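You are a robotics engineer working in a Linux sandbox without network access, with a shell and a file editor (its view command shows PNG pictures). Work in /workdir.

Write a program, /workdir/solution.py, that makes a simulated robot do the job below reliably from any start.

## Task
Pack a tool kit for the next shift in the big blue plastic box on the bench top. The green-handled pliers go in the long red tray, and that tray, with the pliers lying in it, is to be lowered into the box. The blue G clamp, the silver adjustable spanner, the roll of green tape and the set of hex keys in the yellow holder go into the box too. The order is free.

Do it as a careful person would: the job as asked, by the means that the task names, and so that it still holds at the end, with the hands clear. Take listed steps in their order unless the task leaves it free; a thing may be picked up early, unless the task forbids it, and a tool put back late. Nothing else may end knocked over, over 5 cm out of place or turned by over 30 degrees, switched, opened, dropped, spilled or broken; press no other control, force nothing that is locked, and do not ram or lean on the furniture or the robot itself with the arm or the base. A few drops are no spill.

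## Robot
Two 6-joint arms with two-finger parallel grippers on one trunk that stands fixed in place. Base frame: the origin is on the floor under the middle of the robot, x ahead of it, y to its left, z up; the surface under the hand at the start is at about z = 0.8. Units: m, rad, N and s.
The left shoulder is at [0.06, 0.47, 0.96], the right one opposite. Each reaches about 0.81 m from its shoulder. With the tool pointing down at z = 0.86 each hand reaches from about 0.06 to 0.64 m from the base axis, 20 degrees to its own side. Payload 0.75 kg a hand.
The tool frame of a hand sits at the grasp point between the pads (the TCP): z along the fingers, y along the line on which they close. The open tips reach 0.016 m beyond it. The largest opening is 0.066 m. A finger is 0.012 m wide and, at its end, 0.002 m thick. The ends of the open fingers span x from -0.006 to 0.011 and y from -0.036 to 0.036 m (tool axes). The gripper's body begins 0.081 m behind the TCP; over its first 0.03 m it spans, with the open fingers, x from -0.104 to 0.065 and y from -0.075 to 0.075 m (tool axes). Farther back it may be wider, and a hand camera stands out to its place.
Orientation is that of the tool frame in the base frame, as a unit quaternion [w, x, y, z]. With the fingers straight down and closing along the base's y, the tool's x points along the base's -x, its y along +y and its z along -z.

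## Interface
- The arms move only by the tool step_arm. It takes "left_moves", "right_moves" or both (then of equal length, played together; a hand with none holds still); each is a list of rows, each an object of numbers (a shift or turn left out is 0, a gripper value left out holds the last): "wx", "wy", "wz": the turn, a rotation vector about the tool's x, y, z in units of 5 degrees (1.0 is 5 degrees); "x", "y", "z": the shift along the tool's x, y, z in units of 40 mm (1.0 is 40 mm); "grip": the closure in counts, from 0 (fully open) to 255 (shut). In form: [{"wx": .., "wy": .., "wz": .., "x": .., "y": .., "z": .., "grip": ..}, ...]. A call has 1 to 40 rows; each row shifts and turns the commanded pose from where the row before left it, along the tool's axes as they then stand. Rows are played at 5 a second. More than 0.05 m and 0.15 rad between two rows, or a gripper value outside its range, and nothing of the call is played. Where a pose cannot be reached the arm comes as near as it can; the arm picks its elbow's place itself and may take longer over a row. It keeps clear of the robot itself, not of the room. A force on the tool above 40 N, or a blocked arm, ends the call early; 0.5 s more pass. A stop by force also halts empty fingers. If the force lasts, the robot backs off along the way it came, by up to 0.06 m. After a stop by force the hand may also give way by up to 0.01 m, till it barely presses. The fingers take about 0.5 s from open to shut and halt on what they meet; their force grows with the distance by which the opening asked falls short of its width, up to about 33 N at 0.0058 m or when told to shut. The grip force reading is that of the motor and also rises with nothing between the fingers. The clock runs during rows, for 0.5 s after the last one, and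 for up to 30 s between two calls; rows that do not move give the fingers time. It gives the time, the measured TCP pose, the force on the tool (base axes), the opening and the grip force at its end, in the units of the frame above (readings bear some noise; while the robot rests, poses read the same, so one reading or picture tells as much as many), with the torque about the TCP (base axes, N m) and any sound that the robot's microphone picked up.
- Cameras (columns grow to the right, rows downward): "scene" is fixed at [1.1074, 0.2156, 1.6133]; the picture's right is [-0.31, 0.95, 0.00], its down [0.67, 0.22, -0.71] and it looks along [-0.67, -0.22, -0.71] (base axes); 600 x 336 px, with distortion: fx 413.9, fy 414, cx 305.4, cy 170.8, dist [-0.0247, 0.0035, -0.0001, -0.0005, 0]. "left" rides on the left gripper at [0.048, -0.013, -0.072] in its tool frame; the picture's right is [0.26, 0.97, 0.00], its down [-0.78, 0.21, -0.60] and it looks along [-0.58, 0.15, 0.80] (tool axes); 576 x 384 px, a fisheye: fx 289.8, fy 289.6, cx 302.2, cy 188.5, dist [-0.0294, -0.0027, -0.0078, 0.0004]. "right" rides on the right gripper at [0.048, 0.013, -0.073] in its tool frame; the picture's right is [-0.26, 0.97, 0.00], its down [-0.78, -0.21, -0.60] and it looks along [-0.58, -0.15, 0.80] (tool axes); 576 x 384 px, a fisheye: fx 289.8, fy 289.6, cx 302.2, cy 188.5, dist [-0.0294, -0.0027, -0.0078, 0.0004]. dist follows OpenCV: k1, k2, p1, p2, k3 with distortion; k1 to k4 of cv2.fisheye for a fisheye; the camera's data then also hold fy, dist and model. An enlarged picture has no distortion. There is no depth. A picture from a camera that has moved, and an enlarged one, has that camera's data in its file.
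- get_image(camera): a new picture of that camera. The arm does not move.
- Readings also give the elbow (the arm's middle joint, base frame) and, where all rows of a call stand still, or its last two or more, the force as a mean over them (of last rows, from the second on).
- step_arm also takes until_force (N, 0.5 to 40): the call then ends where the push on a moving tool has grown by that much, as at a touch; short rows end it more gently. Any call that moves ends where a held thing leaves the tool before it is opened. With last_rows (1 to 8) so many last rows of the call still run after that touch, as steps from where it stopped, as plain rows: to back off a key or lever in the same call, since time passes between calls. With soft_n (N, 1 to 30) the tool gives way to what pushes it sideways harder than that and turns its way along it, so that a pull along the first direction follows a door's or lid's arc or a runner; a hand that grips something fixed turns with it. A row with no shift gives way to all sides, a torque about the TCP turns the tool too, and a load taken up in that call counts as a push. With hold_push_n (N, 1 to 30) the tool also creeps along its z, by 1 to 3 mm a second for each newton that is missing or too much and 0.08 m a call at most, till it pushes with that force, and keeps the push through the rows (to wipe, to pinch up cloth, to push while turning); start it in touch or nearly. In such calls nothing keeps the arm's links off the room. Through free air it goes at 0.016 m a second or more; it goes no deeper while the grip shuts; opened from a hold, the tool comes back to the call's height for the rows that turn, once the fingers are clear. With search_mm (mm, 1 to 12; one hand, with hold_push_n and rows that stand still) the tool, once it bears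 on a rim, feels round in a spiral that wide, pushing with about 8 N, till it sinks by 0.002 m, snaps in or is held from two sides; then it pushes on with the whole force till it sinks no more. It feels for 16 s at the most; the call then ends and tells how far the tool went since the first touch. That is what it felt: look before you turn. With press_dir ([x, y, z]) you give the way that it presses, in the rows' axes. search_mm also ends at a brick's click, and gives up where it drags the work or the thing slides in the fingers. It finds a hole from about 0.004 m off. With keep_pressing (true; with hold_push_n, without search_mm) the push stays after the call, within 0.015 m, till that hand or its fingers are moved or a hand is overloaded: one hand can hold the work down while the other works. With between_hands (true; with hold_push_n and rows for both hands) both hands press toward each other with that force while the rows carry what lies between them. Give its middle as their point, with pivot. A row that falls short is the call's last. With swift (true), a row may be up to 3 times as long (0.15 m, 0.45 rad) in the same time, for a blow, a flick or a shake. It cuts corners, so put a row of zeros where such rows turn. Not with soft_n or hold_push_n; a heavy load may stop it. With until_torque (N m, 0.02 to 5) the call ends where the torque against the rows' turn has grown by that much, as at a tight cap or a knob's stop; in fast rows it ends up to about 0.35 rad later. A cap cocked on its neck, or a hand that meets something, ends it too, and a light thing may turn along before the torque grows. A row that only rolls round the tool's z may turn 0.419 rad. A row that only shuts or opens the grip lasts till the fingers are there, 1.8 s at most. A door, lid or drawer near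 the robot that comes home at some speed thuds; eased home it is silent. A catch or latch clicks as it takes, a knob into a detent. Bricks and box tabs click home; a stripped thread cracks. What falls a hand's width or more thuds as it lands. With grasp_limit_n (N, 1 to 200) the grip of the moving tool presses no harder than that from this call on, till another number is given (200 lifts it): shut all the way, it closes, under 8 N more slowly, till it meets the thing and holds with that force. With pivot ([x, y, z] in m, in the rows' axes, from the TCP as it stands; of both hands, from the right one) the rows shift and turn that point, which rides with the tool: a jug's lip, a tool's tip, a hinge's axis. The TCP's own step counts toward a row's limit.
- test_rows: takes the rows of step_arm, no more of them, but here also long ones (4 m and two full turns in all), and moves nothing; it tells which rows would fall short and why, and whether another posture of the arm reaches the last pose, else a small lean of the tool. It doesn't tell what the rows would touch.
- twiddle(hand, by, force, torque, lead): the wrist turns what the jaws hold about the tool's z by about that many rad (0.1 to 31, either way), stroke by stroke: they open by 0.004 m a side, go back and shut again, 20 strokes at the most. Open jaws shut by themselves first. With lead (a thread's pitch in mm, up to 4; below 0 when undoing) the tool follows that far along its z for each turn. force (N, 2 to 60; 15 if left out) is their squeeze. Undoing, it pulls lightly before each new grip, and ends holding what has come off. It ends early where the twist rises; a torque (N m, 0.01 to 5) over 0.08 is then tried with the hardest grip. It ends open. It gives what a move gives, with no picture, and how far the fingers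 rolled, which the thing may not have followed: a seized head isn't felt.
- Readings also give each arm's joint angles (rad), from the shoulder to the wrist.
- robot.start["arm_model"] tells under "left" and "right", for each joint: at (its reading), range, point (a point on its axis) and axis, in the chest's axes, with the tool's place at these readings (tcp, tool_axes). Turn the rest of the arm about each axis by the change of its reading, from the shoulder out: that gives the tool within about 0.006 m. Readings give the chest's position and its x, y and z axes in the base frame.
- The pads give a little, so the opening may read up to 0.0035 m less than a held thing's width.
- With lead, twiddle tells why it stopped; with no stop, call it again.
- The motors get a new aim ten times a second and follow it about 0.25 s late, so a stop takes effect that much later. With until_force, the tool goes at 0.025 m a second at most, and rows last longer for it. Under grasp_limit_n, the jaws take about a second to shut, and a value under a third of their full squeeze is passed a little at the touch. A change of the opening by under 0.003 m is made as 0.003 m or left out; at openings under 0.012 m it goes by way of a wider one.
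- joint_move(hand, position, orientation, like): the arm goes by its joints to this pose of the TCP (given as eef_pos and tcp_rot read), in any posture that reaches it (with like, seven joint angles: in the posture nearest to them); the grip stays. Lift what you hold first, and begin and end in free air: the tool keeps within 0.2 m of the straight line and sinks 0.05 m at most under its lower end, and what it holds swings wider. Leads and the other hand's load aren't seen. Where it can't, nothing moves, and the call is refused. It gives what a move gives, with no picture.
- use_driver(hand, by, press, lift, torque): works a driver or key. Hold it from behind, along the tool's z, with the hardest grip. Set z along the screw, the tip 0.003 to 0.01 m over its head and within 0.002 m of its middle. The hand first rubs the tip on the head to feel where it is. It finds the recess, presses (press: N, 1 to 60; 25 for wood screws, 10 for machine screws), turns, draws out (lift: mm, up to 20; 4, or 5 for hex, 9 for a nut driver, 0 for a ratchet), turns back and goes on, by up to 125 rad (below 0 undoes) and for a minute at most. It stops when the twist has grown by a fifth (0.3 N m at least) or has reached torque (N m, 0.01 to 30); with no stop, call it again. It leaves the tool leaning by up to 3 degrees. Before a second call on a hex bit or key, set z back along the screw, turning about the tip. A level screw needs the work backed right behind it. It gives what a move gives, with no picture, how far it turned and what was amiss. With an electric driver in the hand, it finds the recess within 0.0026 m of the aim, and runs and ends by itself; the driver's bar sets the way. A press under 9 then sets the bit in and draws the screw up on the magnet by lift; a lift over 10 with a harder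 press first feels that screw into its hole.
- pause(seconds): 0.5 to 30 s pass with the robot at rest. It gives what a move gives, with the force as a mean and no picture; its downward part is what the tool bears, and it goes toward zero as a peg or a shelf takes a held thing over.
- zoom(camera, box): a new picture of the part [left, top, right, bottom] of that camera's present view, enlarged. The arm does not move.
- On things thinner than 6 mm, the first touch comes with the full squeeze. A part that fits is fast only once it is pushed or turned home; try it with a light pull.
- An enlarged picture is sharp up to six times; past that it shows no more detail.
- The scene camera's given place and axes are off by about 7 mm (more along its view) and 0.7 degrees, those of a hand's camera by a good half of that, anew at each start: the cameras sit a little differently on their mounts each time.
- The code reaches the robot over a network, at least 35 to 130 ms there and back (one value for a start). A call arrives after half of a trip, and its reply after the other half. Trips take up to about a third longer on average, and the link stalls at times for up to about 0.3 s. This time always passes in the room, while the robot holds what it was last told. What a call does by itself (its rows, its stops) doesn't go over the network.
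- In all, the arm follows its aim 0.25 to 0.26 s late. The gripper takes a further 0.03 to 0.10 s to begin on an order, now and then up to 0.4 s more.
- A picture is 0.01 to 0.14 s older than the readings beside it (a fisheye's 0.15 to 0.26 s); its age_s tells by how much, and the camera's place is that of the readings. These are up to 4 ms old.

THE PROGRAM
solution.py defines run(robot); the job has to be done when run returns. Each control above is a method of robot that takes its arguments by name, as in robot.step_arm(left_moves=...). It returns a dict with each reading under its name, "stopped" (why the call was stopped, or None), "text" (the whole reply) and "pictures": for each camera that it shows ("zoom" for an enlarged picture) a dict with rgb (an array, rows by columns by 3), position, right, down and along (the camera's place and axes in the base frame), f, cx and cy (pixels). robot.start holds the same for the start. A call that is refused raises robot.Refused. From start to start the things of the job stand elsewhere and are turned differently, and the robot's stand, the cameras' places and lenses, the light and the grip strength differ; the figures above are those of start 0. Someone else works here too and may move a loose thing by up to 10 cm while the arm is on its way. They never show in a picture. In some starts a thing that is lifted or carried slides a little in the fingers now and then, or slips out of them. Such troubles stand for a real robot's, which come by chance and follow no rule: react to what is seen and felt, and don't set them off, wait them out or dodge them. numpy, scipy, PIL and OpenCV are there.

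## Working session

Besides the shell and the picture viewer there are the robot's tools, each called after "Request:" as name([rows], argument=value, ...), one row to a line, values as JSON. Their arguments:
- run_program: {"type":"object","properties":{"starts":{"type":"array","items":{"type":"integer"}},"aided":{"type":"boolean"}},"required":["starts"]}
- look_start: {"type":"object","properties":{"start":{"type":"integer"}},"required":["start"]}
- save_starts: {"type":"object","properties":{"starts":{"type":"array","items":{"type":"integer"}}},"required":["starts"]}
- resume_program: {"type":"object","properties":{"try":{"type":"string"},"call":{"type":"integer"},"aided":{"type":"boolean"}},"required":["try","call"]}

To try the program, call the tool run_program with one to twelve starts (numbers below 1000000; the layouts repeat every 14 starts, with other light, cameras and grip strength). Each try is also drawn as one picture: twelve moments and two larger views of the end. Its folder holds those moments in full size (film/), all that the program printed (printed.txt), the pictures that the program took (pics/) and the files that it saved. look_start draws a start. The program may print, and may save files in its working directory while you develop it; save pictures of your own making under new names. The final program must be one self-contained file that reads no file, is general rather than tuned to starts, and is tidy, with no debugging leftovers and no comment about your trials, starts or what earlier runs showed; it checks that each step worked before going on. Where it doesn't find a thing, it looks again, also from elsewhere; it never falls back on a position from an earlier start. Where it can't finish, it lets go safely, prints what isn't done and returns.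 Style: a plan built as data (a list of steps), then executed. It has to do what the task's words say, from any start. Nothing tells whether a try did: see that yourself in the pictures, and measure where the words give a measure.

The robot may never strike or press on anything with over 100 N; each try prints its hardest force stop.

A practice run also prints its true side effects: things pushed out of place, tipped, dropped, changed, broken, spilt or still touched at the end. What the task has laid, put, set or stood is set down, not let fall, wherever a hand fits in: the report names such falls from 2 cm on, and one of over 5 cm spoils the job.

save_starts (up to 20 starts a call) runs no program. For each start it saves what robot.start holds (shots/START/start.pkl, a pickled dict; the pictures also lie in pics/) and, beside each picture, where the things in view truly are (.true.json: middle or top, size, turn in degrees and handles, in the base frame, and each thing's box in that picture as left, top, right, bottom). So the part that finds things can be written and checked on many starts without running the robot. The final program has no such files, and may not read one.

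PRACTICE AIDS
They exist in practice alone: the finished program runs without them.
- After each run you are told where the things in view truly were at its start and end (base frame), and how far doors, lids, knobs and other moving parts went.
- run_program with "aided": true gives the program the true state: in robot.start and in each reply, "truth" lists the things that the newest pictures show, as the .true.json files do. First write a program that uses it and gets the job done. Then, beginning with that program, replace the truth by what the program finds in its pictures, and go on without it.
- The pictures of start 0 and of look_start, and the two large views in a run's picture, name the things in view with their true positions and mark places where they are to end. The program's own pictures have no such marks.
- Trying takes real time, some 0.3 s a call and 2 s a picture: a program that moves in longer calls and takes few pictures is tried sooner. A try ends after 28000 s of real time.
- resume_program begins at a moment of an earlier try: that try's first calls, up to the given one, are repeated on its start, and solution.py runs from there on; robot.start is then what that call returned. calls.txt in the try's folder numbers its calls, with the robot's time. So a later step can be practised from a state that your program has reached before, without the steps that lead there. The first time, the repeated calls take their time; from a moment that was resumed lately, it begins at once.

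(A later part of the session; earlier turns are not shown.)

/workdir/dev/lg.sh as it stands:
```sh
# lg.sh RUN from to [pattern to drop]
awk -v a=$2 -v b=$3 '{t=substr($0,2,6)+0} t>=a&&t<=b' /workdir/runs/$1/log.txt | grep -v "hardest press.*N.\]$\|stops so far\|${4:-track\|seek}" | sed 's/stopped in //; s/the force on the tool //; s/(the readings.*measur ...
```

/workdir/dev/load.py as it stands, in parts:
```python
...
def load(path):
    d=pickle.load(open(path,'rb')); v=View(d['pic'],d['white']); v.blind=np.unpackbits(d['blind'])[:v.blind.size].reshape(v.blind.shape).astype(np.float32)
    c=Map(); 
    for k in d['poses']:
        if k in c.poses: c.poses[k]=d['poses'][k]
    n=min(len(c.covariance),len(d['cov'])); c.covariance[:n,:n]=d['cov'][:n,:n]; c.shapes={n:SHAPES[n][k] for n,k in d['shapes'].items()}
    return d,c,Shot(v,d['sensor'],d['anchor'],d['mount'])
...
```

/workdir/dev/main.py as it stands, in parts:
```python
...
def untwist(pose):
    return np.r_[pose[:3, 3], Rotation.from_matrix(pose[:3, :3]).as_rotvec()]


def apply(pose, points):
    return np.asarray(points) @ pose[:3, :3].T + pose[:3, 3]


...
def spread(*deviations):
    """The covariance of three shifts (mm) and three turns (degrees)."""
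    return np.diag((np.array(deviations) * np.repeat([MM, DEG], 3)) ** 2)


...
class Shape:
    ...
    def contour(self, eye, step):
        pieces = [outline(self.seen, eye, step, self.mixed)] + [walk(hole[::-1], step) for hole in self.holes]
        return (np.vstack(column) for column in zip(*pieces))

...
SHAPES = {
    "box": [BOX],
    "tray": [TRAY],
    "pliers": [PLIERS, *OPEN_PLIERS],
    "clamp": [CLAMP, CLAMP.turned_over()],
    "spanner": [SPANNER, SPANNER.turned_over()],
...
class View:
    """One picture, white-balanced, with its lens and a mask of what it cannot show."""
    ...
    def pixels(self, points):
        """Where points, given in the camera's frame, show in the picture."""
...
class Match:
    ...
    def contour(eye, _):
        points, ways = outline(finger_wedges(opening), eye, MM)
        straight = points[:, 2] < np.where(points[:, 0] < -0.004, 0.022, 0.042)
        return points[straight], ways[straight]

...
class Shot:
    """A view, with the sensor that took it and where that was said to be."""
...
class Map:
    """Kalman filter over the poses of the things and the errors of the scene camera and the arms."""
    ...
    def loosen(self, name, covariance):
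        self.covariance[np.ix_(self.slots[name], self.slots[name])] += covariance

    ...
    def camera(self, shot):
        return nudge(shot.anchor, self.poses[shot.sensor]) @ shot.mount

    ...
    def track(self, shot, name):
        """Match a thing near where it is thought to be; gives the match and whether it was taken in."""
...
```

Request:
run_program(starts=[32,29,46,43,52,47,41,34,35,30], aided=true)

```text
start 32: the program ran to its end; ended at 844 s after 592 calls; force stops 0; side effects: none; picture: runs/029_start32/film.png
truly, at the start (base frame, m): pliers middle [0.422, 0.413, 0.808], turned 179.0 degrees; pin tray middle [0.458, 0.309, 0.812], turned 4.0 degrees; parts tote middle [0.505, 0.05, 0.86], turned -90.0 degrees; g clamp middle [0.349, -0.182, 0.813], turned -7.0 degrees; adjustable spanner middle [0.39, -0.395, 0.808], turned 16.0 degrees; insulating tape middle [0.74, -0.279, 0.809], turned -41.0 degrees; hex key set middle [0.684, 0.315, 0.814], turned 28.0 degrees
truly, at the end (base frame, m): pliers middle [0.469, 0.133, 0.816], turned 1.0 degrees; pin tray middle [0.48, 0.141, 0.816], turned -180.0 degrees; parts tote middle [0.505, 0.05, 0.86], turned -90.0 degrees; g clamp middle [0.464, -0.035, 0.817], turned -1.0 degrees; adjustable spanner middle [0.386, 0.02, 0.812], turned 47.0 degrees; insulating tape middle [0.365, 0.063, 0.813], turned 58.0 degrees; hex key set middle [0.538, 0.046, 0.818], turned -15.0 degrees
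Trouble: the pliers did not come down in the tray.
The kit is packed.

start 29: the program ran to its end; ended at 1957 s after 1041 calls; force stops 6, the hardest at 40 N; side effects: g clamp was dropped, not set down; g clamp was let fall 13 cm into its place; picture: runs/029_start29/film.png
truly, at the start (base frame, m): pliers middle [0.316, 0.437, 0.808], turned 178.0 degrees; pin tray middle [0.404, 0.348, 0.812], turned -8.0 degrees; parts tote middle [0.442, 0.067, 0.86], turned -1.0 degrees; g clamp middle [0.447, -0.216, 0.813], turned -6.0 degrees; adjustable spanner middle [0.461, -0.373, 0.808], turned 157.0 degrees; insulating tape middle [0.702, -0.161, 0.809], turned 83.0 degrees; hex key set middle [0.675, 0.278, 0.814], turned 3.0 degrees
truly, at the end (base frame, m): pliers middle [0.42, 0.17, 0.816], turned 12.0 degrees; pin tray middle [0.43, 0.18, 0.816], turned -168.0 degrees; parts tote middle [0.442, 0.067, 0.86], turned -1.0 degrees; g clamp middle [0.399, -0.059, 0.823], turned 10.0 degrees; adjustable spanner middle [0.426, -0.039, 0.812], turned -179.0 degrees; insulating tape middle [0.429, 0.102, 0.813], turned 121.0 degrees; hex key set middle [0.364, 0.043, 0.818], turned -94.0 degrees
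Trouble: the clamp slipped out of the fingers.
Trouble: the clamp is no longer where it was.
Trouble: the left arm was stopped: stopped in row 5 (left hand): the force on the tool passed its limit at 40 N (the readings are from after the stop); the commanded pose is now the measured one.
Trouble: the clamp is no longer where it was.
Trouble: the clamp cannot be found.
Trouble: the clamp is no longer where it was.
Trouble: the clamp cannot be found.
Trouble: the clamp cannot be reached.
Trouble: the clamp cannot be reached.
Not done: the clamp into the box.

start 46: the program ran to its end; ended at 634 s after 440 calls; force stops 0; side effects: none; picture: runs/029_start46/film.png
truly, at the start (base frame, m): pliers middle [0.422, 0.413, 0.808], turned 179.0 degrees; pin tray middle [0.458, 0.309, 0.812], turned 4.0 degrees; parts tote middle [0.505, 0.05, 0.86], turned -90.0 degrees; g clamp middle [0.349, -0.182, 0.813], turned -7.0 degrees; adjustable spanner middle [0.39, -0.395, 0.808], turned 16.0 degrees; insulating tape middle [0.74, -0.279, 0.809], turned -41.0 degrees; hex key set middle [0.684, 0.315, 0.814], turned 28.0 degrees
truly, at the end (base frame, m): pliers middle [0.458, 0.133, 0.816], turned 1.0 degrees; pin tray middle [0.47, 0.141, 0.816], turned 180.0 degrees; parts tote middle [0.505, 0.05, 0.86], turned -90.0 degrees; g clamp middle [0.471, -0.037, 0.817], turned 0.0 degrees; adjustable spanner middle [0.411, 0.007, 0.812], turned 44.0 degrees; insulating tape middle [0.363, 0.066, 0.813], turned 86.0 degrees; hex key set middle [0.565, 0.05, 0.818], turned -15.0 degrees
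truly, parts that move: emergency stop slides from 0 (shut) to 8 (open) mm: -0 at the start, -0 to -0 on the way, -0 at the end; line stop button slides from 0 (shut) to 6 (open) mm: -0 at the start, -0 to -0 on the way, -0 at the end
The kit is packed.

start 43: the program ran to its end; ended at 947 s after 688 calls; force stops 0; side effects: none; picture: runs/029_start43/film.png
truly, at the start (base frame, m): pliers middle [0.316, 0.437, 0.808], turned 178.0 degrees; pin tray middle [0.404, 0.348, 0.812], turned -8.0 degrees; parts tote middle [0.442, 0.067, 0.86], turned -1.0 degrees; g clamp middle [0.447, -0.216, 0.813], turned -6.0 degrees; adjustable spanner middle [0.461, -0.373, 0.808], turned 157.0 degrees; insulating tape middle [0.702, -0.161, 0.809], turned 83.0 degrees; hex key set middle [0.675, 0.278, 0.814], turned 3.0 degrees
truly, at the end (base frame, m): pliers middle [0.445, 0.16, 0.816], turned 13.0 degrees; pin tray middle [0.455, 0.17, 0.816], turned -168.0 degrees; parts tote middle [0.442, 0.067, 0.86], turned -1.0 degrees; g clamp middle [0.348, -0.007, 0.817], turned -95.0 degrees; adjustable spanner middle [0.461, -0.373, 0.808], turned 157.0 degrees; insulating tape middle [0.445, 0.03, 0.813], turned 104.0 degrees; hex key set middle [0.441, 0.091, 0.818], turned -3.0 degrees
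Trouble: the fingers came down on the spanner.
Trouble: the fingers came down on the spanner.
Trouble: the fingers came down on the spanner.
Trouble: the fingers came down on the spanner.
Trouble: the fingers came down on the spanner.
Trouble: the fingers came down on the spanner.
Trouble: the fingers came down on the spanner.
Trouble: the fingers came down on the spanner.
Trouble: the fingers came down on the spanner.
Not done: the spanner into the box.

start 52: the program ran to its end; ended at 663 s after 468 calls; force stops 0; side effects: none; picture: runs/029_start52/film.png
truly, at the start (base frame, m): pliers middle [0.373, 0.433, 0.808], turned 167.0 degrees; pin tray middle [0.435, 0.293, 0.812], turned -179.0 degrees; parts tote middle [0.49, 0.05, 0.86], turned -90.0 degrees; g clamp middle [0.408, -0.197, 0.813], turned 10.0 degrees; adjustable spanner middle [0.376, -0.387, 0.808], turned -32.0 degrees; insulating tape middle [0.652, -0.157, 0.809], turned 179.0 degrees; hex key set middle [0.689, 0.27, 0.814], turned -3.0 degrees
truly, at the end (base frame, m): pliers middle [0.555, 0.152, 0.816], turned 180.0 degrees; pin tray middle [0.543, 0.145, 0.816], turned -180.0 degrees; parts tote middle [0.49, 0.05, 0.86], turned -90.0 degrees; g clamp middle [0.411, -0.031, 0.822], turned 0.0 degrees; adjustable spanner middle [0.437, -0.01, 0.812], turned 3.0 degrees; insulating tape middle [0.37, 0.109, 0.813], turned -123.0 degrees; hex key set middle [0.577, 0.045, 0.818], turned 1.0 degrees
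Trouble: the tray is no longer where it was.
The kit is packed.

start 47: the program ran to its end; ended at 681 s after 466 calls; force stops 0; side effects: none; picture: runs/029_start47/film.png
truly, at the start (base frame, m): pliers middle [0.443, 0.501, 0.808], turned -109.0 degrees; pin tray middle [0.377, 0.279, 0.812], turned -10.0 degrees; parts tote middle [0.44, 0.028, 0.86], turned -90.0 degrees; g clamp middle [0.33, -0.222, 0.813], turned 6.0 degrees; adjustable spanner middle [0.372, -0.429, 0.808], turned -20.0 degrees; insulating tape middle [0.637, -0.207, 0.809], turned -144.0 degrees; hex key set middle [0.584, 0.317, 0.814], turned -167.0 degrees
truly, at the end (base frame, m): pliers middle [0.51, 0.111, 0.816], turned -179.0 degrees; pin tray middle [0.502, 0.103, 0.816], turned -179.0 degrees; parts tote middle [0.44, 0.028, 0.86], turned -90.0 degrees; g clamp middle [0.359, -0.053, 0.817], turned 1.0 degrees; adjustable spanner middle [0.493, 0.034, 0.812], turned -179.0 degrees; insulating tape middle [0.32, 0.032, 0.813], turned -46.0 degrees; hex key set middle [0.321, 0.087, 0.818], turned -180.0 degrees
The kit is packed.

start 41: the program ran to its end; ended at 654 s after 440 calls; force stops 0; side effects: none; picture: runs/029_start41/film.png
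truly, at the start (base frame, m): pliers middle [0.522, 0.412, 0.808], turned 128.0 degrees; pin tray middle [0.519, 0.273, 0.812], turned 1.0 degrees; parts tote middle [0.473, 0.001, 0.86], turned 3.0 degrees; g clamp middle [0.481, -0.287, 0.813], turned -173.0 degrees; adjustable spanner middle [0.398, -0.418, 0.808], turned -164.0 degrees; insulating tape middle [0.704, -0.208, 0.809], turned 44.0 degrees; hex key set middle [0.722, 0.328, 0.814], turned -6.0 degrees
truly, at the end (base frame, m): pliers middle [0.522, 0.412, 0.808], turned 128.0 degrees; pin tray middle [0.519, 0.273, 0.812], turned 1.0 degrees; parts tote middle [0.473, 0.001, 0.86], turned 3.0 degrees; g clamp middle [0.397, -0.09, 0.817], turned -87.0 degrees; adjustable spanner middle [0.528, -0.094, 0.812], turned -131.0 degrees; insulating tape middle [0.528, 0.013, 0.813], turned 11.0 degrees; hex key set middle [0.538, 0.076, 0.818], turned 4.0 degrees
Trouble: the tray is no longer where it was.
Trouble: the tray is no longer where it was.
Trouble: the tray is no longer where it was.
Trouble: the tray is no longer where it was.
Trouble: the tray is no longer where it was.
Trouble: the tray is no longer where it was.
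Trouble: the tray is no longer where it was.
Trouble: the tray is no longer where it was.
Trouble: the tray is no longer where it was.
Not done: the pliers into the tray, the tray into the box.

start 34: the program ran to its end; ended at 809 s after 503 calls; force stops 0; side effects: none; picture: runs/029_start34/film.png
truly, at the start (base frame, m): pliers middle [0.458, 0.446, 0.808], turned -95.0 degrees; pin tray middle [0.43, 0.231, 0.812], turned -8.0 degrees; parts tote middle [0.497, 0.0, 0.86], turned -90.0 degrees; g clamp middle [0.4, -0.261, 0.813], turned 27.0 degrees; adjustable spanner middle [0.455, -0.399, 0.808], turned -179.0 degrees; insulating tape middle [0.66, -0.356, 0.809], turned -31.0 degrees; hex key set middle [0.68, 0.307, 0.814], turned -63.0 degrees
truly, at the end (base frame, m): pliers middle [0.449, 0.104, 0.816], turned 180.0 degrees; pin tray middle [0.437, 0.096, 0.816], turned -1.0 degrees; parts tote middle [0.497, 0.0, 0.86], turned -90.0 degrees; g clamp middle [0.406, -0.068, 0.823], turned 1.0 degrees; adjustable spanner middle [0.423, -0.047, 0.812], turned -179.0 degrees; insulating tape middle [0.386, 0.019, 0.813], turned 28.0 degrees; hex key set middle [0.52, -0.001, 0.818], turned -47.0 degrees
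truly, parts that move: line start button slides from 0 (shut) to 6 (open) mm: -0 at the start, -0 to -0 on the way, -0 at the end; line stop button slides from 0 (shut) to 6 (open) mm: -0 at the start, -0 to -0 on the way, -0 at the end
Trouble: the spanner cannot be reached.
The kit is packed.

start 35: the program ran to its end; ended at 637 s after 449 calls; force stops 0; side effects: none; picture: runs/029_start35/film.png
truly, at the start (base frame, m): pliers middle [0.338, 0.546, 0.808], turned -38.0 degrees; pin tray middle [0.375, 0.329, 0.812], turned -2.0 degrees; parts tote middle [0.444, 0.05, 0.86], turned -90.0 degrees; g clamp middle [0.315, -0.223, 0.813], turned -159.0 degrees; adjustable spanner middle [0.548, -0.347, 0.808], turned -16.0 degrees; insulating tape middle [0.665, -0.242, 0.809], turned -80.0 degrees; hex key set middle [0.594, 0.37, 0.814], turned -47.0 degrees
truly, at the end (base frame, m): pliers middle [0.515, 0.153, 0.816], turned -180.0 degrees; pin tray middle [0.506, 0.146, 0.816], turned 1.0 degrees; parts tote middle [0.444, 0.05, 0.86], turned -90.0 degrees; g clamp middle [0.479, -0.032, 0.817], turned -3.0 degrees; adjustable spanner middle [0.339, 0.053, 0.812], turned 106.0 degrees; insulating tape middle [0.405, 0.062, 0.813], turned -77.0 degrees; hex key set middle [0.528, 0.063, 0.818], turned -30.0 degrees
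Trouble: the pliers is no longer where it was.
Trouble: the pliers slipped out of the fingers.
The kit is packed.

start 30: the program ran to its end; ended at 907 s after 641 calls; force stops 0; side effects: none; picture: runs/029_start30/film.png
truly, at the start (base frame, m): pliers middle [0.349, 0.451, 0.808], turned 26.0 degrees; pin tray middle [0.456, 0.314, 0.812], turned 7.0 degrees; parts tote middle [0.48, 0.0, 0.86], turned -90.0 degrees; g clamp middle [0.453, -0.276, 0.813], turned -24.0 degrees; adjustable spanner middle [0.402, -0.443, 0.808], turned -26.0 degrees; insulating tape middle [0.622, -0.382, 0.809], turned -172.0 degrees; hex key set middle [0.664, 0.295, 0.814], turned 106.0 degrees
truly, at the end (base frame, m): pliers middle [0.405, 0.091, 0.816], turned 0.0 degrees; pin tray middle [0.422, 0.099, 0.816], turned 0.0 degrees; parts tote middle [0.48, 0.0, 0.86], turned -90.0 degrees; g clamp middle [0.349, -0.034, 0.817], turned -90.0 degrees; adjustable spanner middle [0.534, -0.043, 0.812], turned 58.0 degrees; insulating tape middle [0.451, -0.06, 0.813], turned 163.0 degrees; hex key set middle [0.445, 0.026, 0.818], turned 167.0 degrees
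truly, parts that move: emergency stop slides from 0 (shut) to 8 (open) mm: -0 at the start, -0 to -0 on the way, -0 at the end
Trouble: the spanner is no longer where it was.
Trouble: the spanner is no longer where it was.
Trouble: the spanner is no longer where it was.
Trouble: the spanner is no longer where it was.
Trouble: the spanner is no longer where it was.
Trouble: the spanner is no longer where it was.
Trouble: the spanner is no longer where it was.
The kit is packed.
```

```bash
cd /workdir/dev && t=$(grep -m1 "PICK spanner" ../runs/029_start43/log.txt | cut -c2-7); echo $t; grep "spanner" ../runs/029_start43/log.txt | head -12 | cut -c1-150; awk -v a=$t '{t=substr($0,2,6)+0} t>=a-1&&t<=a+36' ../runs/029_start43/log.txt | grep -v "track [bctph]" | cut -c1-165
```

```text
293.4
[  10.0]   v7 scene seek spanner ['0.69/1.00@[ 460. -366.]', '0.69/1.00@[ 460. -366.]', '0.33/1.00@[ 452. -359.]']
[  10.0]   v8 scene seek spanner ['0.39/0.98@[322. 423.]', '0.37/1.00@[307. 453.]', '0.37/1.00@[307. 453.]']
[  10.0]   v9 scene seek spanner ['0.68/1.00@[ 460. -367.]', '0.68/1.00@[ 460. -367.]', '0.66/1.00@[ 457. -367.]']
[  10.0]   v10 left seek spanner ['0.43/1.00@[964. 281.]', '0.25/0.95@[310. 455.]', '0.25/1.00@[330. 432.]']
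[  10.0]   v11 right seek spanner ['0.76/1.00@[ 455. -368.]', '0.75/1.00@[ 455. -368.]', '0.75/1.00@[ 456. -368.]']
[  10.0]   v11 adopt spanner (457.4 -368.8 800.0 | 0.0 -0.0 yaw 156.2) err [-3.6  4.2 -0. ] yaw -0.8
[  10.0]   v7 scene track spanner 0.69/1.00 FAIL (457.4 -368.8 800.0 | 0.0 -0.0 yaw 156.2) err [-3.6  4.2 -0. ] yaw -0.8
[  10.0]   v9 scene track spanner 0.69/1.00 FAIL (457.4 -368.8 800.0 | 0.0 -0.0 yaw 156.2) err [-3.6  4.2 -0. ] yaw -0.8
[  10.0]   v11 right track spanner 0.77/1.00 ok (458.9 -369.0 800.0 | 0.0 -0.0 yaw 156.3) err [-2.1  4.  -0. ] yaw -0.7
[  47.8]   v13 scene track spanner 0.71/0.71 ok (460.1 -367.6 800.0 | 0.0 -0.0 yaw 156.6) err [-0.9  5.4 -0. ] yaw -0.4
[ 102.3]   v19 scene track spanner 0.71/0.71 ok (460.5 -367.4 799.9 | 0.0 -0.0 yaw 156.7) err [-0.5  5.6 -0.1] yaw -0.3
[ 161.1]   v24 scene track spanner 0.69/0.71 FAIL (461.9 -367.5 799.9 | 0.0 -0.0 yaw 156.8) err [ 0.9  5.5 -0.1] yaw -0.2awk: fatal: cannot open file `{t=substr($0,2,6)+0} t>=a-1&&t<=a+36' for reading: No such file or directory
```

```bash
cd /workdir/dev && sh lg.sh 029_start43 293 330 "track [bctph]" | cut -c1-150; echo; sh lg.sh 029_start41 0 200 "zzz" | grep "tray\|PICK\|TROUBLE" | head -30 | cut -c1-150
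```

```text
[ 293.4]   v43 right track spanner 0.81/0.98 ok (459.0 -366.4 799.8 | 0.0 -0.0 yaw 156.4) err [-2.   6.6 -0.2] yaw -0.6
[ 293.4] CHOSE spanner 6 (-12.0 -108.0 5.0 | 0.0 0.0 yaw 180.0) L 548
[ 293.4] PICK spanner right cost 0.60 hand (8.4 1.0 18.9 | 0.0 -25.0 yaw 180.0) armerr [ 0.7 -0.1  3.6] [-0.4  6.1  3.2]
[ 297.9]    #202 r2 F [-13  -2  -5] w 51.9 grip 54 gf 0.0
[ 301.2]    #203 r14 F [-10  -6  -4] w 51.9 -> (451.2 -364.0 978.0 | -0.0 -25.0 yaw -23.6) miss [ 0.3 -1.3  1.3] 0.6 L397 b-0.1/-13.7
[ 301.2]   v44 scene track spanner 0.72/0.70 ok (459.7 -365.4 799.7 | 0.0 -0.0 yaw 156.6) err [-1.3  7.6 -0.3] yaw -0.4
[ 302.7]   v45 right track spanner 0.70/0.36 ok (459.5 -365.7 799.6 | 0.0 -0.0 yaw 156.5) err [-1.5  7.3 -0.4] yaw -0.5
[ 304.4]    #207 r3 F [2 0 5] w 51.9 -> (450.2 -363.4 973.2 | -1.3 -24.5 yaw -24.4) miss [-0.4  0.3 -0.3] 0.2 L393 b0.5/-13.1
[ 305.6]    #208 r3 F [1 2 6] w 51.9 -> (450.3 -363.4 965.1 | -1.2 -24.5 yaw -24.3) miss [ 0.5  0.2 -0. ] 0.5 L390 b0.8/-12.9
[ 306.8]    #209 r3 F [3 2 5] w 51.9 -> (450.3 -363.5 956.9 | -1.1 -24.6 yaw -24.3) miss [-0.2 -0.3 -1.5] 0.3 L383 b0.7/-13.0
[ 308.0]    #210 r3 F [2 1 6] w 51.9 -> (450.4 -363.5 948.7 | -1.0 -24.6 yaw -24.2) miss [0.5 0.3 1.5] 0.4 L381 b0.2/-13.4
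[ 309.1]    #211 r3 F [2 1 6] w 51.9 -> (450.4 -363.5 940.5 | -0.9 -24.6 yaw -24.2) miss [-0.7  0.1 -0.8] 0.4 L378 b0.4/-13.2
[ 310.3]    #212 r3 F [3 3 6] w 51.9 -> (450.5 -363.5 932.3 | -0.8 -24.7 yaw -24.1) miss [0.4 0.2 0.5] 0.5 L374 b0.4/-13.3
[ 311.5]    #213 r3 F [2 0 7] w 51.9 -> (450.6 -363.6 924.1 | -0.8 -24.7 yaw -24.1) miss [ 0.7 -1.6  0.2] 0.5 L370 b0.3/-13.4
[ 312.7]    #214 r3 F [ 1 -1  6] w 51.9 -> (450.6 -363.6 915.9 | -0.7 -24.7 yaw -24.1) miss [-1.3  0.2 -0.1] 0.5 L367 b0.3/-13.4
[ 313.8]    #215 r3 F [1 2 6] w 51.9 -> (450.7 -363.6 907.7 | -0.6 -24.8 yaw -24.0) miss [-0.1  1.  -0.5] 0.3 L364 b0.2/-13.4
[ 315.0]    #216 r3 F [2 1 7] w 51.9 -> (450.8 -363.7 899.5 | -0.5 -24.8 yaw -24.0) miss [ 0.2 -0.3  0.4] 0.3 L361 b0.2/-13.5
[ 316.1]    #217 r3 F [1 1 6] w 51.9 -> (450.8 -363.7 891.3 | -0.4 -24.8 yaw -23.9) miss [ 0.2 -0.3  0.1] 0.0 L358 b-0.2/-13.8
[ 317.3]    #218 r3 F [1 3 7] w 51.9 -> (450.9 -363.7 883.1 | -0.3 -24.9 yaw -23.9) miss [ 0.2  0.3 -0.1] 0.3 L355 b0.3/-13.4
[ 318.5]    #219 r3 F [2 2 7] w 51.9 -> (451.0 -363.8 874.9 | -0.2 -24.9 yaw -23.8) miss [0.3 0.4 0.4] 0.3 L353 b0.3/-13.4
[ 319.7]    #220 r3 F [0 1 5] w 51.9 -> (451.0 -363.8 866.7 | -0.1 -24.9 yaw -23.8) miss [ 0.  -1.4 -0.5] 0.5 L351 b0.1/-13.6
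[ 320.8]    #221 r3 F [2 2 6] w 51.9 -> (451.1 -363.8 858.5 | -0.0 -25.0 yaw -23.8) miss [ 0.1  0.4 -0.4] 0.1 L349 b-0.1/-13.8
[ 321.9]   v46 right track spanner 0.81/0.57 ok (461.4 -369.3 799.5 | 0.0 -0.0 yaw 156.9) err [ 0.4  3.7 -0.5] yaw -0.1
[ 323.4]    #224 r3 F [3 2 6] w 51.9 -> (453.4 -366.9 848.4 | -0.0 -25.0 yaw -23.1) miss [0.1 0.2 0.7] 0.3 L340 b0.4/-13.4
[ 324.6]    #225 r3 F [0 0 5] w 51.9 -> (453.5 -366.8 842.2 | -0.2 -25.2 yaw -23.0) miss [-0.8 -0.5 -0.9] 0.4 L338 b0.1/-13.7
[ 325.8]    #226 r3 F [2 1 6] w 51.9 -> (453.4 -366.8 835.2 | -0.1 -25.1 yaw -23.0) miss [-0.1 -0.3  0.3] 0.2 L337 b-0.1/-13.8
[ 326.9]    #227 r3 F [-8 -2 19] w 53.0 -> (453.4 -366.9 828.3 | -0.1 -25.1 yaw -23.1) miss [ 0.6 -0.   6. ] 0.7 L337 b-13.2/-27.0
[ 326.9] TROUBLE the fingers came down on the spanner
[ 329.9]    #228 r12 F [ 0  1 -8] w 51.9 -> (454.0 -366.9 978.0 | 0.3 -25.6 yaw -23.4) miss [-0.4  0.8  6.3] 1.3 L379 b12.3/-1.6

[  11.0]   v7 scene seek tray []
[  11.0]   v8 scene seek tray ['1.00/0.77@[518. 276.]']
[  11.0]   v8 adopt tray (521.0 275.2 800.0 | -0.0 -0.0 yaw 1.2) err [ 2.   2.2 -0. ] yaw 0.2
[  11.0]   v8 scene track tray 0.99/0.77 ok (520.7 275.6 799.9 | -0.0 -0.0 yaw 1.2) err [ 1.7  2.6 -0.1] yaw 0.2
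[  11.0]   v9 scene track tray 0.98/0.77 ok (520.4 276.0 799.9 | 0.0 -0.0 yaw 1.2) err [ 1.4  3.  -0.1] yaw 0.2
[  11.0]   v10 left track tray 1.00/0.37 ok (521.2 275.2 799.9 | -0.0 -0.0 yaw 1.2) err [ 2.2  2.2 -0.1] yaw 0.2
[  11.0] FIND tray cpu 27
[  40.4]   v12 left track tray 1.00/0.88 ok (520.2 272.6 800.2 | -0.0 -0.1 yaw 1.0) err [ 1.2 -0.4  0.2] yaw 0.0
[  40.4] ASIDE tray (448.8 320.9 800.2 | -0.0 -0.1 yaw -29.0)
[  40.4] PICK tray left cost 0.73 hand (0.9 31.0 20.1 | 0.0 -10.0 yaw 0.0) armerr [-1.7 -0.4 -2.4] [ 0.8 -1.5 -0.2]
[  46.2]   v13 scene track tray 1.00/0.77 ok (520.7 273.0 800.2 | -0.0 -0.1 yaw 1.1) err [1.7 0.  0.2] yaw 0.1
[  47.9]   v14 left track tray 1.00/0.24 ok (520.9 273.0 800.2 | -0.0 -0.1 yaw 1.0) err [ 1.9 -0.   0.2] yaw 0.0
[  60.8]   v15 left track tray 1.00/0.11 FAIL (520.9 273.0 800.3 | -0.0 -0.1 yaw 1.1) err [ 1.9 -0.   0.3] yaw 0.1
[  60.8]   v15 left seek tray []
[  60.8] TROUBLE the tray is no longer where it was
[  65.7] FIND tray cpu 31
[  68.6]   v16 left track tray 1.00/0.88 ok (520.0 272.9 800.3 | -0.0 -0.1 yaw 1.0) err [ 1.  -0.1  0.3] yaw 0.0
[  68.6] ASIDE tray (448.4 320.9 800.4 | -0.0 -0.1 yaw -28.9)
[  68.6] PICK tray left cost 0.73 hand (0.9 31.0 20.1 | 0.0 -10.0 yaw 0.0) armerr [-1.5 -0.2 -2.4] [ 1.2 -1.7  0.8]
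[  73.4]   v17 scene track tray 1.00/0.77 ok (520.6 273.2 800.3 | -0.0 -0.1 yaw 1.1) err [1.6 0.2 0.3] yaw 0.1
[  74.8]   v18 left track tray 1.00/0.24 ok (520.7 273.1 800.4 | -0.0 -0.1 yaw 1.1) err [1.7 0.1 0.4] yaw 0.1
[  87.8]   v19 left track tray 1.00/0.11 FAIL (520.7 273.1 800.4 | -0.0 -0.1 yaw 1.1) err [1.7 0.1 0.4] yaw 0.1
[  87.8]   v19 left seek tray ['0.84/0.11@[591. 273.]']
[  87.8] TROUBLE the tray is no longer where it was
[  92.6] FIND tray cpu 34
[  95.5]   v20 left track tray 1.00/0.88 ok (520.0 273.0 800.5 | -0.0 -0.0 yaw 1.0) err [ 1.  -0.   0.5] yaw 0.0
[  95.5] ASIDE tray (448.3 321.0 800.5 | -0.0 -0.0 yaw -29.0)
[  95.5] PICK tray left cost 0.72 hand (0.9 31.0 20.1 | 0.0 -10.0 yaw 0.0) armerr [-1.6 -0.1 -2.4] [ 0.7 -1.7  0.7]
[ 101.3]   v21 scene track tray 1.00/0.77 ok (520.6 273.2 800.4 | -0.0 -0.0 yaw 1.1) err [1.6 0.2 0.4] yaw 0.1
[ 102.8]   v22 left track tray 1.00/0.25 ok (520.7 273.2 800.5 | -0.0 -0.0 yaw 1.1) err [1.7 0.2 0.5] yaw 0.1
```

```bash
cd /workdir/runs/029_start43 && python -c "
import cv2,numpy as np
a=[cv2.imread(f'ov/{n:03d}.jpg') for n in (43,45,46)]
a=[cv2.resize(x,(576,384)) for x in a]
cv2.imwrite('/workdir/dev/t.png',np.hstack(a))"; grep "came down" -B1 log.txt | grep "#" | cut -c1-160; grep "FLOOR\|PICK" log.txt | cut -c1-150
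```

```text
[ 326.9]    #227 r3 F [-8 -2 19] w 53.0 -> (453.4 -366.9 828.3 | -0.1 -25.1 yaw -23.1) miss [ 0.6 -0.   6. ] 0.7 L337 b-13.2/-27.0
[ 362.0]    #253 r3 F [-3  0  8] w 51.9 -> (455.1 -368.5 829.4 | 0.0 -10.1 yaw -23.0) miss [-0.  -1.1  1.7] 0.3 L378 b-3.5/-16.8
[ 401.5]    #284 r3 F [-10  -2  19] w 53.0 -> (455.3 -367.2 827.7 | 0.0 -25.1 yaw -23.1) miss [ 0.9 -0.2  7. ] 0.7 L337 b-13.4/-27.2
[ 740.2]    #529 r3 F [-11  -2  21] w 51.9 -> (453.8 -364.9 827.2 | -0.2 -32.1 yaw -21.8) miss [2.  1.4 7.6] 1.0 L327 b-15.9/-29.8
[ 777.7]    #558 r3 F [-8 -2 14] w 52.3 -> (457.1 -363.3 835.5 | 0.2 -25.0 yaw -23.7) miss [ 0.2 -0.2  3.6] 0.3 L347 b-9.5/-23.1
[ 814.6]    #587 r3 F [-5  1 18] w 52.3 -> (456.9 -362.6 835.3 | 0.1 -24.9 yaw -24.3) miss [ 0.8 -0.5  4.7] 0.9 L348 b-10.0/-23.6
[ 859.8]    #622 r3 F [-4  2 18] w 52.3 -> (455.5 -362.4 835.3 | -0.0 -25.0 yaw -23.2) miss [ 0.8 -0.2  4.4] 0.7 L344 b-9.5/-23.1
[ 902.0]    #654 r3 F [-5  0 14] w 52.3 -> (454.9 -363.4 834.9 | -0.1 -25.1 yaw -23.3) miss [ 0.2 -0.1  3.9] 0.7 L345 b-8.8/-22.4
[ 940.2]    #684 r3 F [-7  0 23] w 49.9 -> (452.0 -362.2 830.9 | -0.1 -25.0 yaw -24.1) miss [0.6 0.9 6.1] 0.4 L355 b-16.5/-30.0
[  42.9] PICK tray left cost 0.25 hand (-13.0 -31.0 19.0 | 0.0 0.0 yaw 180.0) armerr [ 4.6 -4.6 -0.5] [-0.3  3.7 -1.4]
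[  71.4]   FLOOR dz -4.6 b -6.8
[  98.7] PICK pliers left cost 0.00 hand (7.0 0.0 19.0 | 0.0 0.0 yaw 180.0) armerr [ 5.1 -4.2 -0.3] [-2.9  2.8 -0.6]
[ 146.6]   FLOOR dz -0.9 b -16.5
[ 196.2] PICK tray left cost 3.77 hand (23.2 -32.7 19.0 | -7.5 25.1 yaw -178.2) armerr [ 4.9 -4.7 -0.3] [-4.   4.7 -2.5]
[ 226.2]   FLOOR dz -3.2 b -9.9
[ 293.4] PICK spanner right cost 0.60 hand (8.4 1.0 18.9 | 0.0 -25.0 yaw 180.0) armerr [ 0.7 -0.1  3.6] [-0.4  6.1  3.2]
[ 334.5] PICK spanner right cost 0.06 hand (5.1 1.0 18.1 | -0.0 -10.0 yaw 180.0) armerr [-0.7  0.3  3.4] [ 1.5  7.8 10.3]
[ 369.4] PICK spanner right cost 1.62 hand (8.4 1.0 18.9 | 0.0 -25.0 yaw 180.0) armerr [-0.3  0.4  3.4] [ 1.2  6.3 10.2]
[ 409.6] PICK clamp right cost 0.63 hand (-36.0 3.6 18.9 | 0.0 -25.0 yaw 90.0) armerr [0.7 0.6 3.3] [-0.3  7.6  4.7]
[ 440.8]   FLOOR dz -0.5 b -9.2
[ 469.2] PICK clamp right cost 1.12 hand (14.8 37.3 20.6 | -7.7 -18.1 yaw 178.7) armerr [0.8 0.1 3.3] [-0.   7.6  2.1]
[ 496.6]   FLOOR dz 2.0 b -5.8
[ 547.1] PICK hex keys left cost 21.35 hand (22.8 3.3 25.8 | -15.0 -25.3 yaw -3.6) armerr [ 4.6 -4.7  0.6] [-1.2  5.3 -1.3]
[ 574.0]   FLOOR dz -0.6 b -6.6
[ 629.0] PICK tape right cost 5.55 hand (7.6 -23.3 19.5 | -0.0 -38.0 yaw 30.0) armerr [0.2 0.6 2.7] [ 1.1 14.5  5.2]
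[ 656.4]   FLOOR dz -3.1 b -4.2
[ 709.3] PICK spanner right cost 3.12 hand (9.8 1.0 18.8 | 0.0 -32.0 yaw 180.0) armerr [ 0.6 -2.1  3.1] [-2.5  8.   8.7]
[ 748.2] PICK spanner right cost 3.63 hand (8.4 1.0 18.9 | 0.0 -25.0 yaw 180.0) armerr [-0.2  0.1  2.4] [-6.  13.5 16.6]
[ 785.0] PICK spanner right cost 4.64 hand (8.4 1.0 18.9 | 0.0 -25.0 yaw 180.0) armerr [-0.4  0.3  1.8] [-6.9 16.  19.8]
[ 829.4] PICK spanner right cost 5.64 hand (8.4 1.0 18.9 | 0.0 -25.0 yaw 180.0) armerr [-1.5  0.7  2. ] [-3.7 14.4 17.6]
[ 872.3] PICK spanner right cost 6.64 hand (8.4 1.0 18.9 | 0.0 -25.0 yaw 180.0) armerr [-1.6  0.7  1.8] [-5.  14.  17.9]
[ 909.5] PICK spanner right cost 7.64 hand (8.4 1.0 18.9 | 0.0 -25.0 yaw 180.0) armerr [-0.7  0.5  2.2] [-8.7 16.  19.4]
```

View /workdir/dev/t.png

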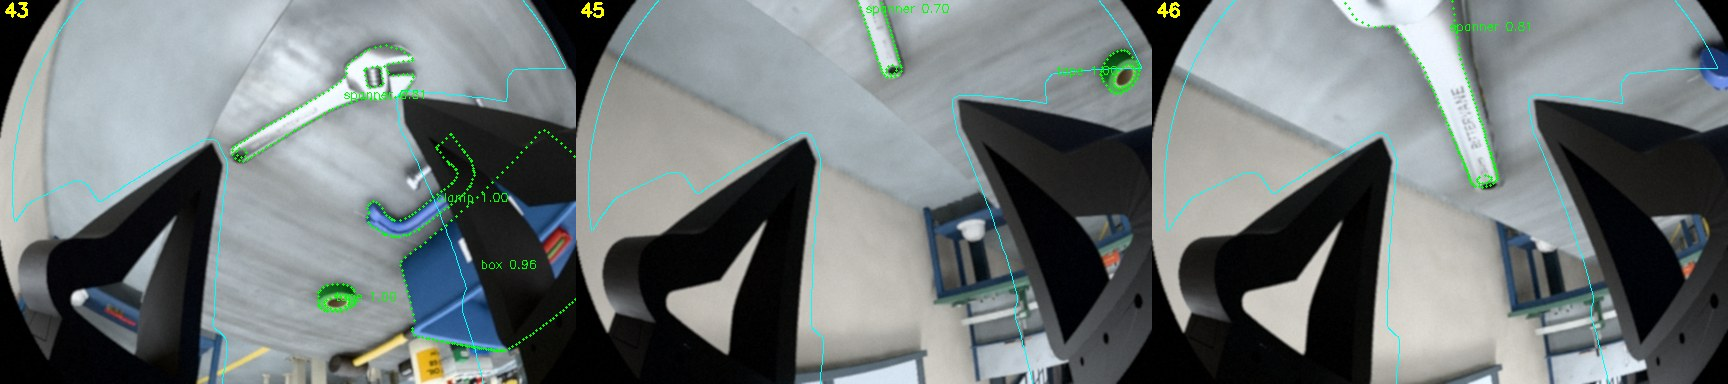

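```bash
cd /workdir/dev && cat > x1.py <<'E'
import pickle,sys,glob
from main import *
np.set_printoptions(suppress=True,precision=1,linewidth=200)
run=sys.argv[1]
for n in map(int,sys.argv[2:]):
    d=pickle.load(open(f'../runs/{run}/shots/{n:03d}.pkl','rb'))
    c=Map(); c.poses=d['poses']; c.covariance=d['cov']; c.shapes={k:SHAPES[k][v] for k,v in d['shapes'].items()}
    v=View(d['pic'],d['white']); v.blind=np.unpackbits(d['blind'])[:v.blind.size].reshape(v.blind.shape).astype(np.float32)
    s=Shot(v,d['sensor'],d['anchor'],d['mount']); S=d['sensor']
    print(n,'before',c.poses[S][:3,3]*1000,np.degrees(untwist(c.poses[S])[3:]),'sd',np.sqrt(np.diag(c.covariance))[c.slots[S]]*[1000,1000,1000,57,57,57],'mount',d['mount'][:3,3]*1000,'shape',d['shapes']['spanner'])
    before=c.poses['spanner']; cam=c.camera(s); c.loosen('spanner',spread(4,4,0,0,0,3))
    m,t=c.track(s,'spanner')
    print('  seen-exp',untwist(inv(before)@cam@m.pose)*[1000,1000,1000,57,57,57],'noise',np.sqrt(np.diag(m.noise))*[1000,1000,1000,57,57,57],'eye',inv(m.pose)[:3,3]*1000)
    print('  after',c.poses[S][:3,3]*1000,np.degrees(untwist(c.poses[S])[3:]),t)
    im=cv2.resize(d['pic']['rgb'][...,::-1],None,fx=2,fy=2,interpolation=cv2.INTER_CUBIC)
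    for P,col in ((inv(cam)@before,(0,0,255)),(m.pose,(0,255,0))):
        pts,_=c.shapes['spanner'].contour(inv(P)[:3,3],.003)
        for u in v.pixels(apply(P,pts)): cv2.circle(im,(int(2*u[0]+.5),int(2*u[1]+.5)),1,col,-1)
    cv2.imwrite('t.png',im[:450,350:900])
E
python x1.py 029_start43 45 46
```

```text
45 before [-0.8  6.6  3.5] [0.6 0.  3.4] sd [5.2 4.5 4.4 1.4 1.4 1.4] mount [-43.4   9.2  70.8] shape 0
  seen-exp [ -7.9  -1.5 -10.   -0.4  -0.3   0.4] noise [ 7.   2.  16.6 14.5 10.9  0.8] eye [ 86.6  -8.  234.9]
  after [-2.4  6.9  7. ] [0.6 0.4 3.3] True
46 before [-2.   7.9  5.1] [-0.2  1.4  2.5] sd [5.3 4.5 4.2 1.2 1.3 1.1] mount [-43.4   9.2  70.8] shape 0
  seen-exp [-11.3   3.2 -15.9  -0.8   3.2   1.4] noise [0.8 1.  1.1 6.5 0.6 0.2] eye [ 81.7 -15.4 124.7]
  after [-3.2 10.4 15. ] [-0.1  3.1  1.9] True
```

View /workdir/dev/t.png

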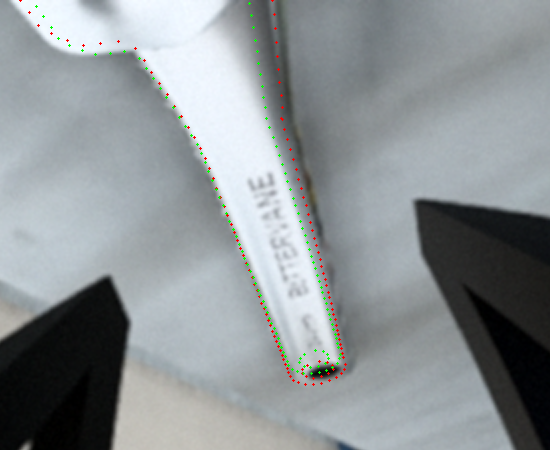

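```bash
cd /workdir/dev && grep "spanner" ../runs/029_start30/log.txt | awk '{t=substr($0,2,6)+0} t>180&&t<330' | cut -c1-150; echo; grep -B6 -A6 "cannot be reached" ../runs/029_start34/log.txt | cut -c1-170;  grep "spanner" ../runs/029_start34/log.txt | head -8 | cut -c1-150
```

```text
[ 192.2]   v32 scene track spanner 0.88/1.00 ok (408.8 -441.3 799.8 | 0.3 -0.1 yaw -26.1) err [ 6.8  1.7 -0.2] yaw -0.1
[ 218.5] FIND spanner cpu 61
[ 225.1]   v37 right track spanner 0.71/1.00 ok (407.1 -443.7 799.7 | 0.3 -0.1 yaw -25.2) err [ 5.1 -0.7 -0.3] yaw 0.8
[ 225.1] CHOSE spanner 12 (-24.4 -61.6 10.3 | -14.0 -0.0 yaw -15.0) L 570
[ 225.1] PICK spanner right cost 1.44 hand (2.2 1.0 18.8 | 0.0 -32.0 yaw 0.0) armerr [1.3 0.7 1.4] [ 2.4  1.8 -0.1]
[ 232.5]   v38 scene track spanner 0.85/1.00 ok (406.9 -444.3 799.7 | 0.4 -0.1 yaw -25.6) err [ 4.9 -1.3 -0.3] yaw 0.4
[ 233.8]   v39 right track spanner 0.70/0.44 FAIL (407.1 -444.7 799.6 | 0.4 -0.1 yaw -25.4) err [ 5.1 -1.7 -0.4] yaw 0.6
[ 263.4]   v40 right track spanner 0.18/0.42 FAIL (407.1 -444.4 799.6 | 0.4 -0.1 yaw -25.5) err [-55.9 -49.4  -0.4] yaw -9.5
[ 263.4]   v40 right seek spanner ['0.97/0.22@[ 436. -378.]', '0.97/0.22@[ 427. -378.]', '0.90/0.22@[ 469. -386.]']
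[ 263.4] TROUBLE the spanner is no longer where it was
[ 268.9] FIND spanner cpu 67
[ 272.3]   v41 right track spanner 0.19/0.99 FAIL (407.1 -444.4 799.6 | 0.4 -0.1 yaw -25.5) err [-55.9 -49.4  -0.4] yaw -9.5
[ 272.3]   v41 right seek spanner ['0.84/1.00@[ 468. -398.]', '0.84/1.00@[ 468. -398.]', '0.68/1.00@[ 467. -398.]']
[ 272.3]   v41 adopt spanner (464.1 -400.0 800.0 | -0.0 -0.0 yaw -17.5) err [ 1.1 -5.  -0. ] yaw -1.5
[ 272.3] CHOSE spanner 8 (-24.0 -48.0 5.0 | 0.0 0.0 yaw -30.0) L 573
[ 272.3] PICK spanner right cost 1.09 hand (2.2 1.0 18.8 | 0.0 -32.0 yaw 0.0) armerr [1.2 1.  1.7] [ 3.3 -0.3  0.9]
[ 282.1]   v42 scene track spanner 0.82/1.00 ok (468.0 -396.5 799.9 | 0.0 -0.1 yaw -16.0) err [ 5.  -1.5 -0.1] yaw 0.0
[ 283.4]   v43 right track spanner 0.69/0.44 FAIL (468.0 -396.5 799.9 | 0.0 -0.1 yaw -16.0) err [ 5.  -1.5 -0.1] yaw 0.0
[ 304.8]   v44 right track spanner 0.66/0.69 FAIL (468.2 -396.4 799.9 | 0.0 -0.1 yaw -15.9) err [ 5.2 -1.4 -0.1] yaw 0.1
[ 304.8]   v44 right seek spanner ['0.67/0.69@[ 470. -395.]', '0.50/0.72@[ 468. -401.]', '0.27/0.92@[ 578. -412.]']
[ 304.8] TROUBLE the spanner is no longer where it was
[ 309.9] FIND spanner cpu 76
[ 313.4]   v45 right track spanner 0.60/1.00 FAIL (468.2 -396.3 799.8 | 0.0 -0.1 yaw -15.9) err [ 5.2 -1.3 -0.2] yaw 0.1
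[ 313.4]   v45 right seek spanner ['0.59/1.00@[ 470. -396.]', '0.59/1.00@[ 469. -396.]', '0.59/1.00@[ 470. -396.]']
[ 318.5]   v46 right track spanner 0.69/1.00 FAIL (468.3 -396.8 799.8 | 0.0 -0.1 yaw -15.9) err [ 5.3 -1.8 -0.2] yaw 0.1
[ 318.5]   v46 right seek spanner ['0.68/1.00@[ 469. -396.]', '0.68/1.00@[ 469. -396.]', '0.68/1.00@[ 469. -396.]']
[ 325.4]   v47 right track spanner 0.67/1.00 FAIL (468.3 -396.8 799.8 | 0.0 -0.1 yaw -15.9) err [ 5.3 -1.8 -0.2] yaw 0.1
[ 325.4]   v47 right seek spanner ['0.65/1.00@[ 468. -396.]', '0.65/1.00@[ 468. -396.]', '0.64/1.00@[ 469. -397.]']

[ 301.4]   v47 left track hex keys 0.10/1.00 FAIL (681.2 312.8 799.7 | -0.1 -0.0 yaw 117.0) err [ 1.2  5.8 -0.3] yaw -0.0
[ 301.4]   v47 left seek hex keys ['0.86/0.22@[670. 273.]', '0.86/0.22@[667. 272.]', '0.50/0.37@[698. 287.]']
[ 306.0]    #192 l8 F [26  5  3] w 65.9 -> (554.6 565.8 993.0 | 0.0 0.0 yaw 48.3) miss [-0.2  0.1 -0.1] 0.3 L560 b13.0/0.9
[ 307.0]   v48 left track spanner 0.22/0.61 FAIL (674.0 622.2 800.0 | -0.0 -0.0 yaw -74.2) err [ 219.  1021.2    0. ] yaw 104.8
[ 307.0]   v48 left seek spanner ['0.80/0.54@[694. 492.]', '0.32/1.00@[719. 831.]', '0.30/1.00@[663. 809.]']
[ 307.0]   v48 adopt spanner (686.1 496.8 800.0 | -0.0 0.0 yaw 94.8) err [231.1 895.8   0. ] yaw -86.2
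[ 307.0] TROUBLE the spanner cannot be reached
[ 307.0] FIND spanner cpu 105
[ 311.3]    #195 l9 F [-15   0  -3] w 65.9 -> (571.3 493.4 993.0 | 0.0 0.0 yaw 2.5) miss [ 1.1  0.4 -1.5] 0.4 L561 b1.0/-11.1
[ 312.4]   v49 left track spanner 0.36/0.84 FAIL (686.1 496.8 800.0 | -0.0 0.0 yaw 94.8) err [231.1 895.8   0. ] yaw -86.2
[ 312.4]   v49 left seek spanner ['0.45/0.56@[669. 246.]', '0.44/0.57@[671. 247.]', '0.32/0.88@[650. 281.]']
[ 312.4]   v49 left track hex keys 0.71/0.35 ok (681.2 312.7 799.7 | -0.1 -0.0 yaw 117.0) err [ 1.2  5.7 -0.3] yaw 0.0
[ 316.2]    #198 l7 F [30 -1  7] w 65.9 -> (570.6 463.7 993.0 | 0.0 0.0 yaw 36.8) miss [ 0.4  0.9 -1.7] 0.5 L559 b13.0/0.8
[  10.2]   v7 scene seek spanner ['0.50/1.00@[ 468. -390.]', '0.39/1.00@[ 464. -387.]', '0.37/1.00@[ 466. -385.]']
[  10.2]   v8 scene seek spanner ['0.36/1.00@[234. 431.]', '0.34/1.00@[469. 428.]', '0.32/1.00@[235. 422.]']
[  10.2]   v9 scene seek spanner ['0.48/1.00@[ 468. -390.]', '0.37/1.00@[ 467. -391.]', '0.35/1.00@[ 463. -387.]']
[  10.2]   v10 left seek spanner ['0.36/1.00@[730. 590.]', '0.39/0.46@[286.  76.]', '0.32/1.00@[726. 586.]']
[  10.2]   v11 right seek spanner ['0.40/1.00@[ 464. -392.]', '0.40/1.00@[ 464. -392.]', '0.39/1.00@[ 463. -392.]']
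[ 254.6] FIND spanner cpu 72
[ 258.2]   v41 scene seek spanner ['0.47/1.00@[ 461. -394.]', '0.35/1.00@[ 451. -391.]', '0.35/1.00@[ 458. -394.]']
[ 258.2]   v42 scene seek spanner ['0.35/1.00@[238. 488.]', '0.35/1.00@[239. 480.]', '0.35/1.00@[239. 430.]']
```

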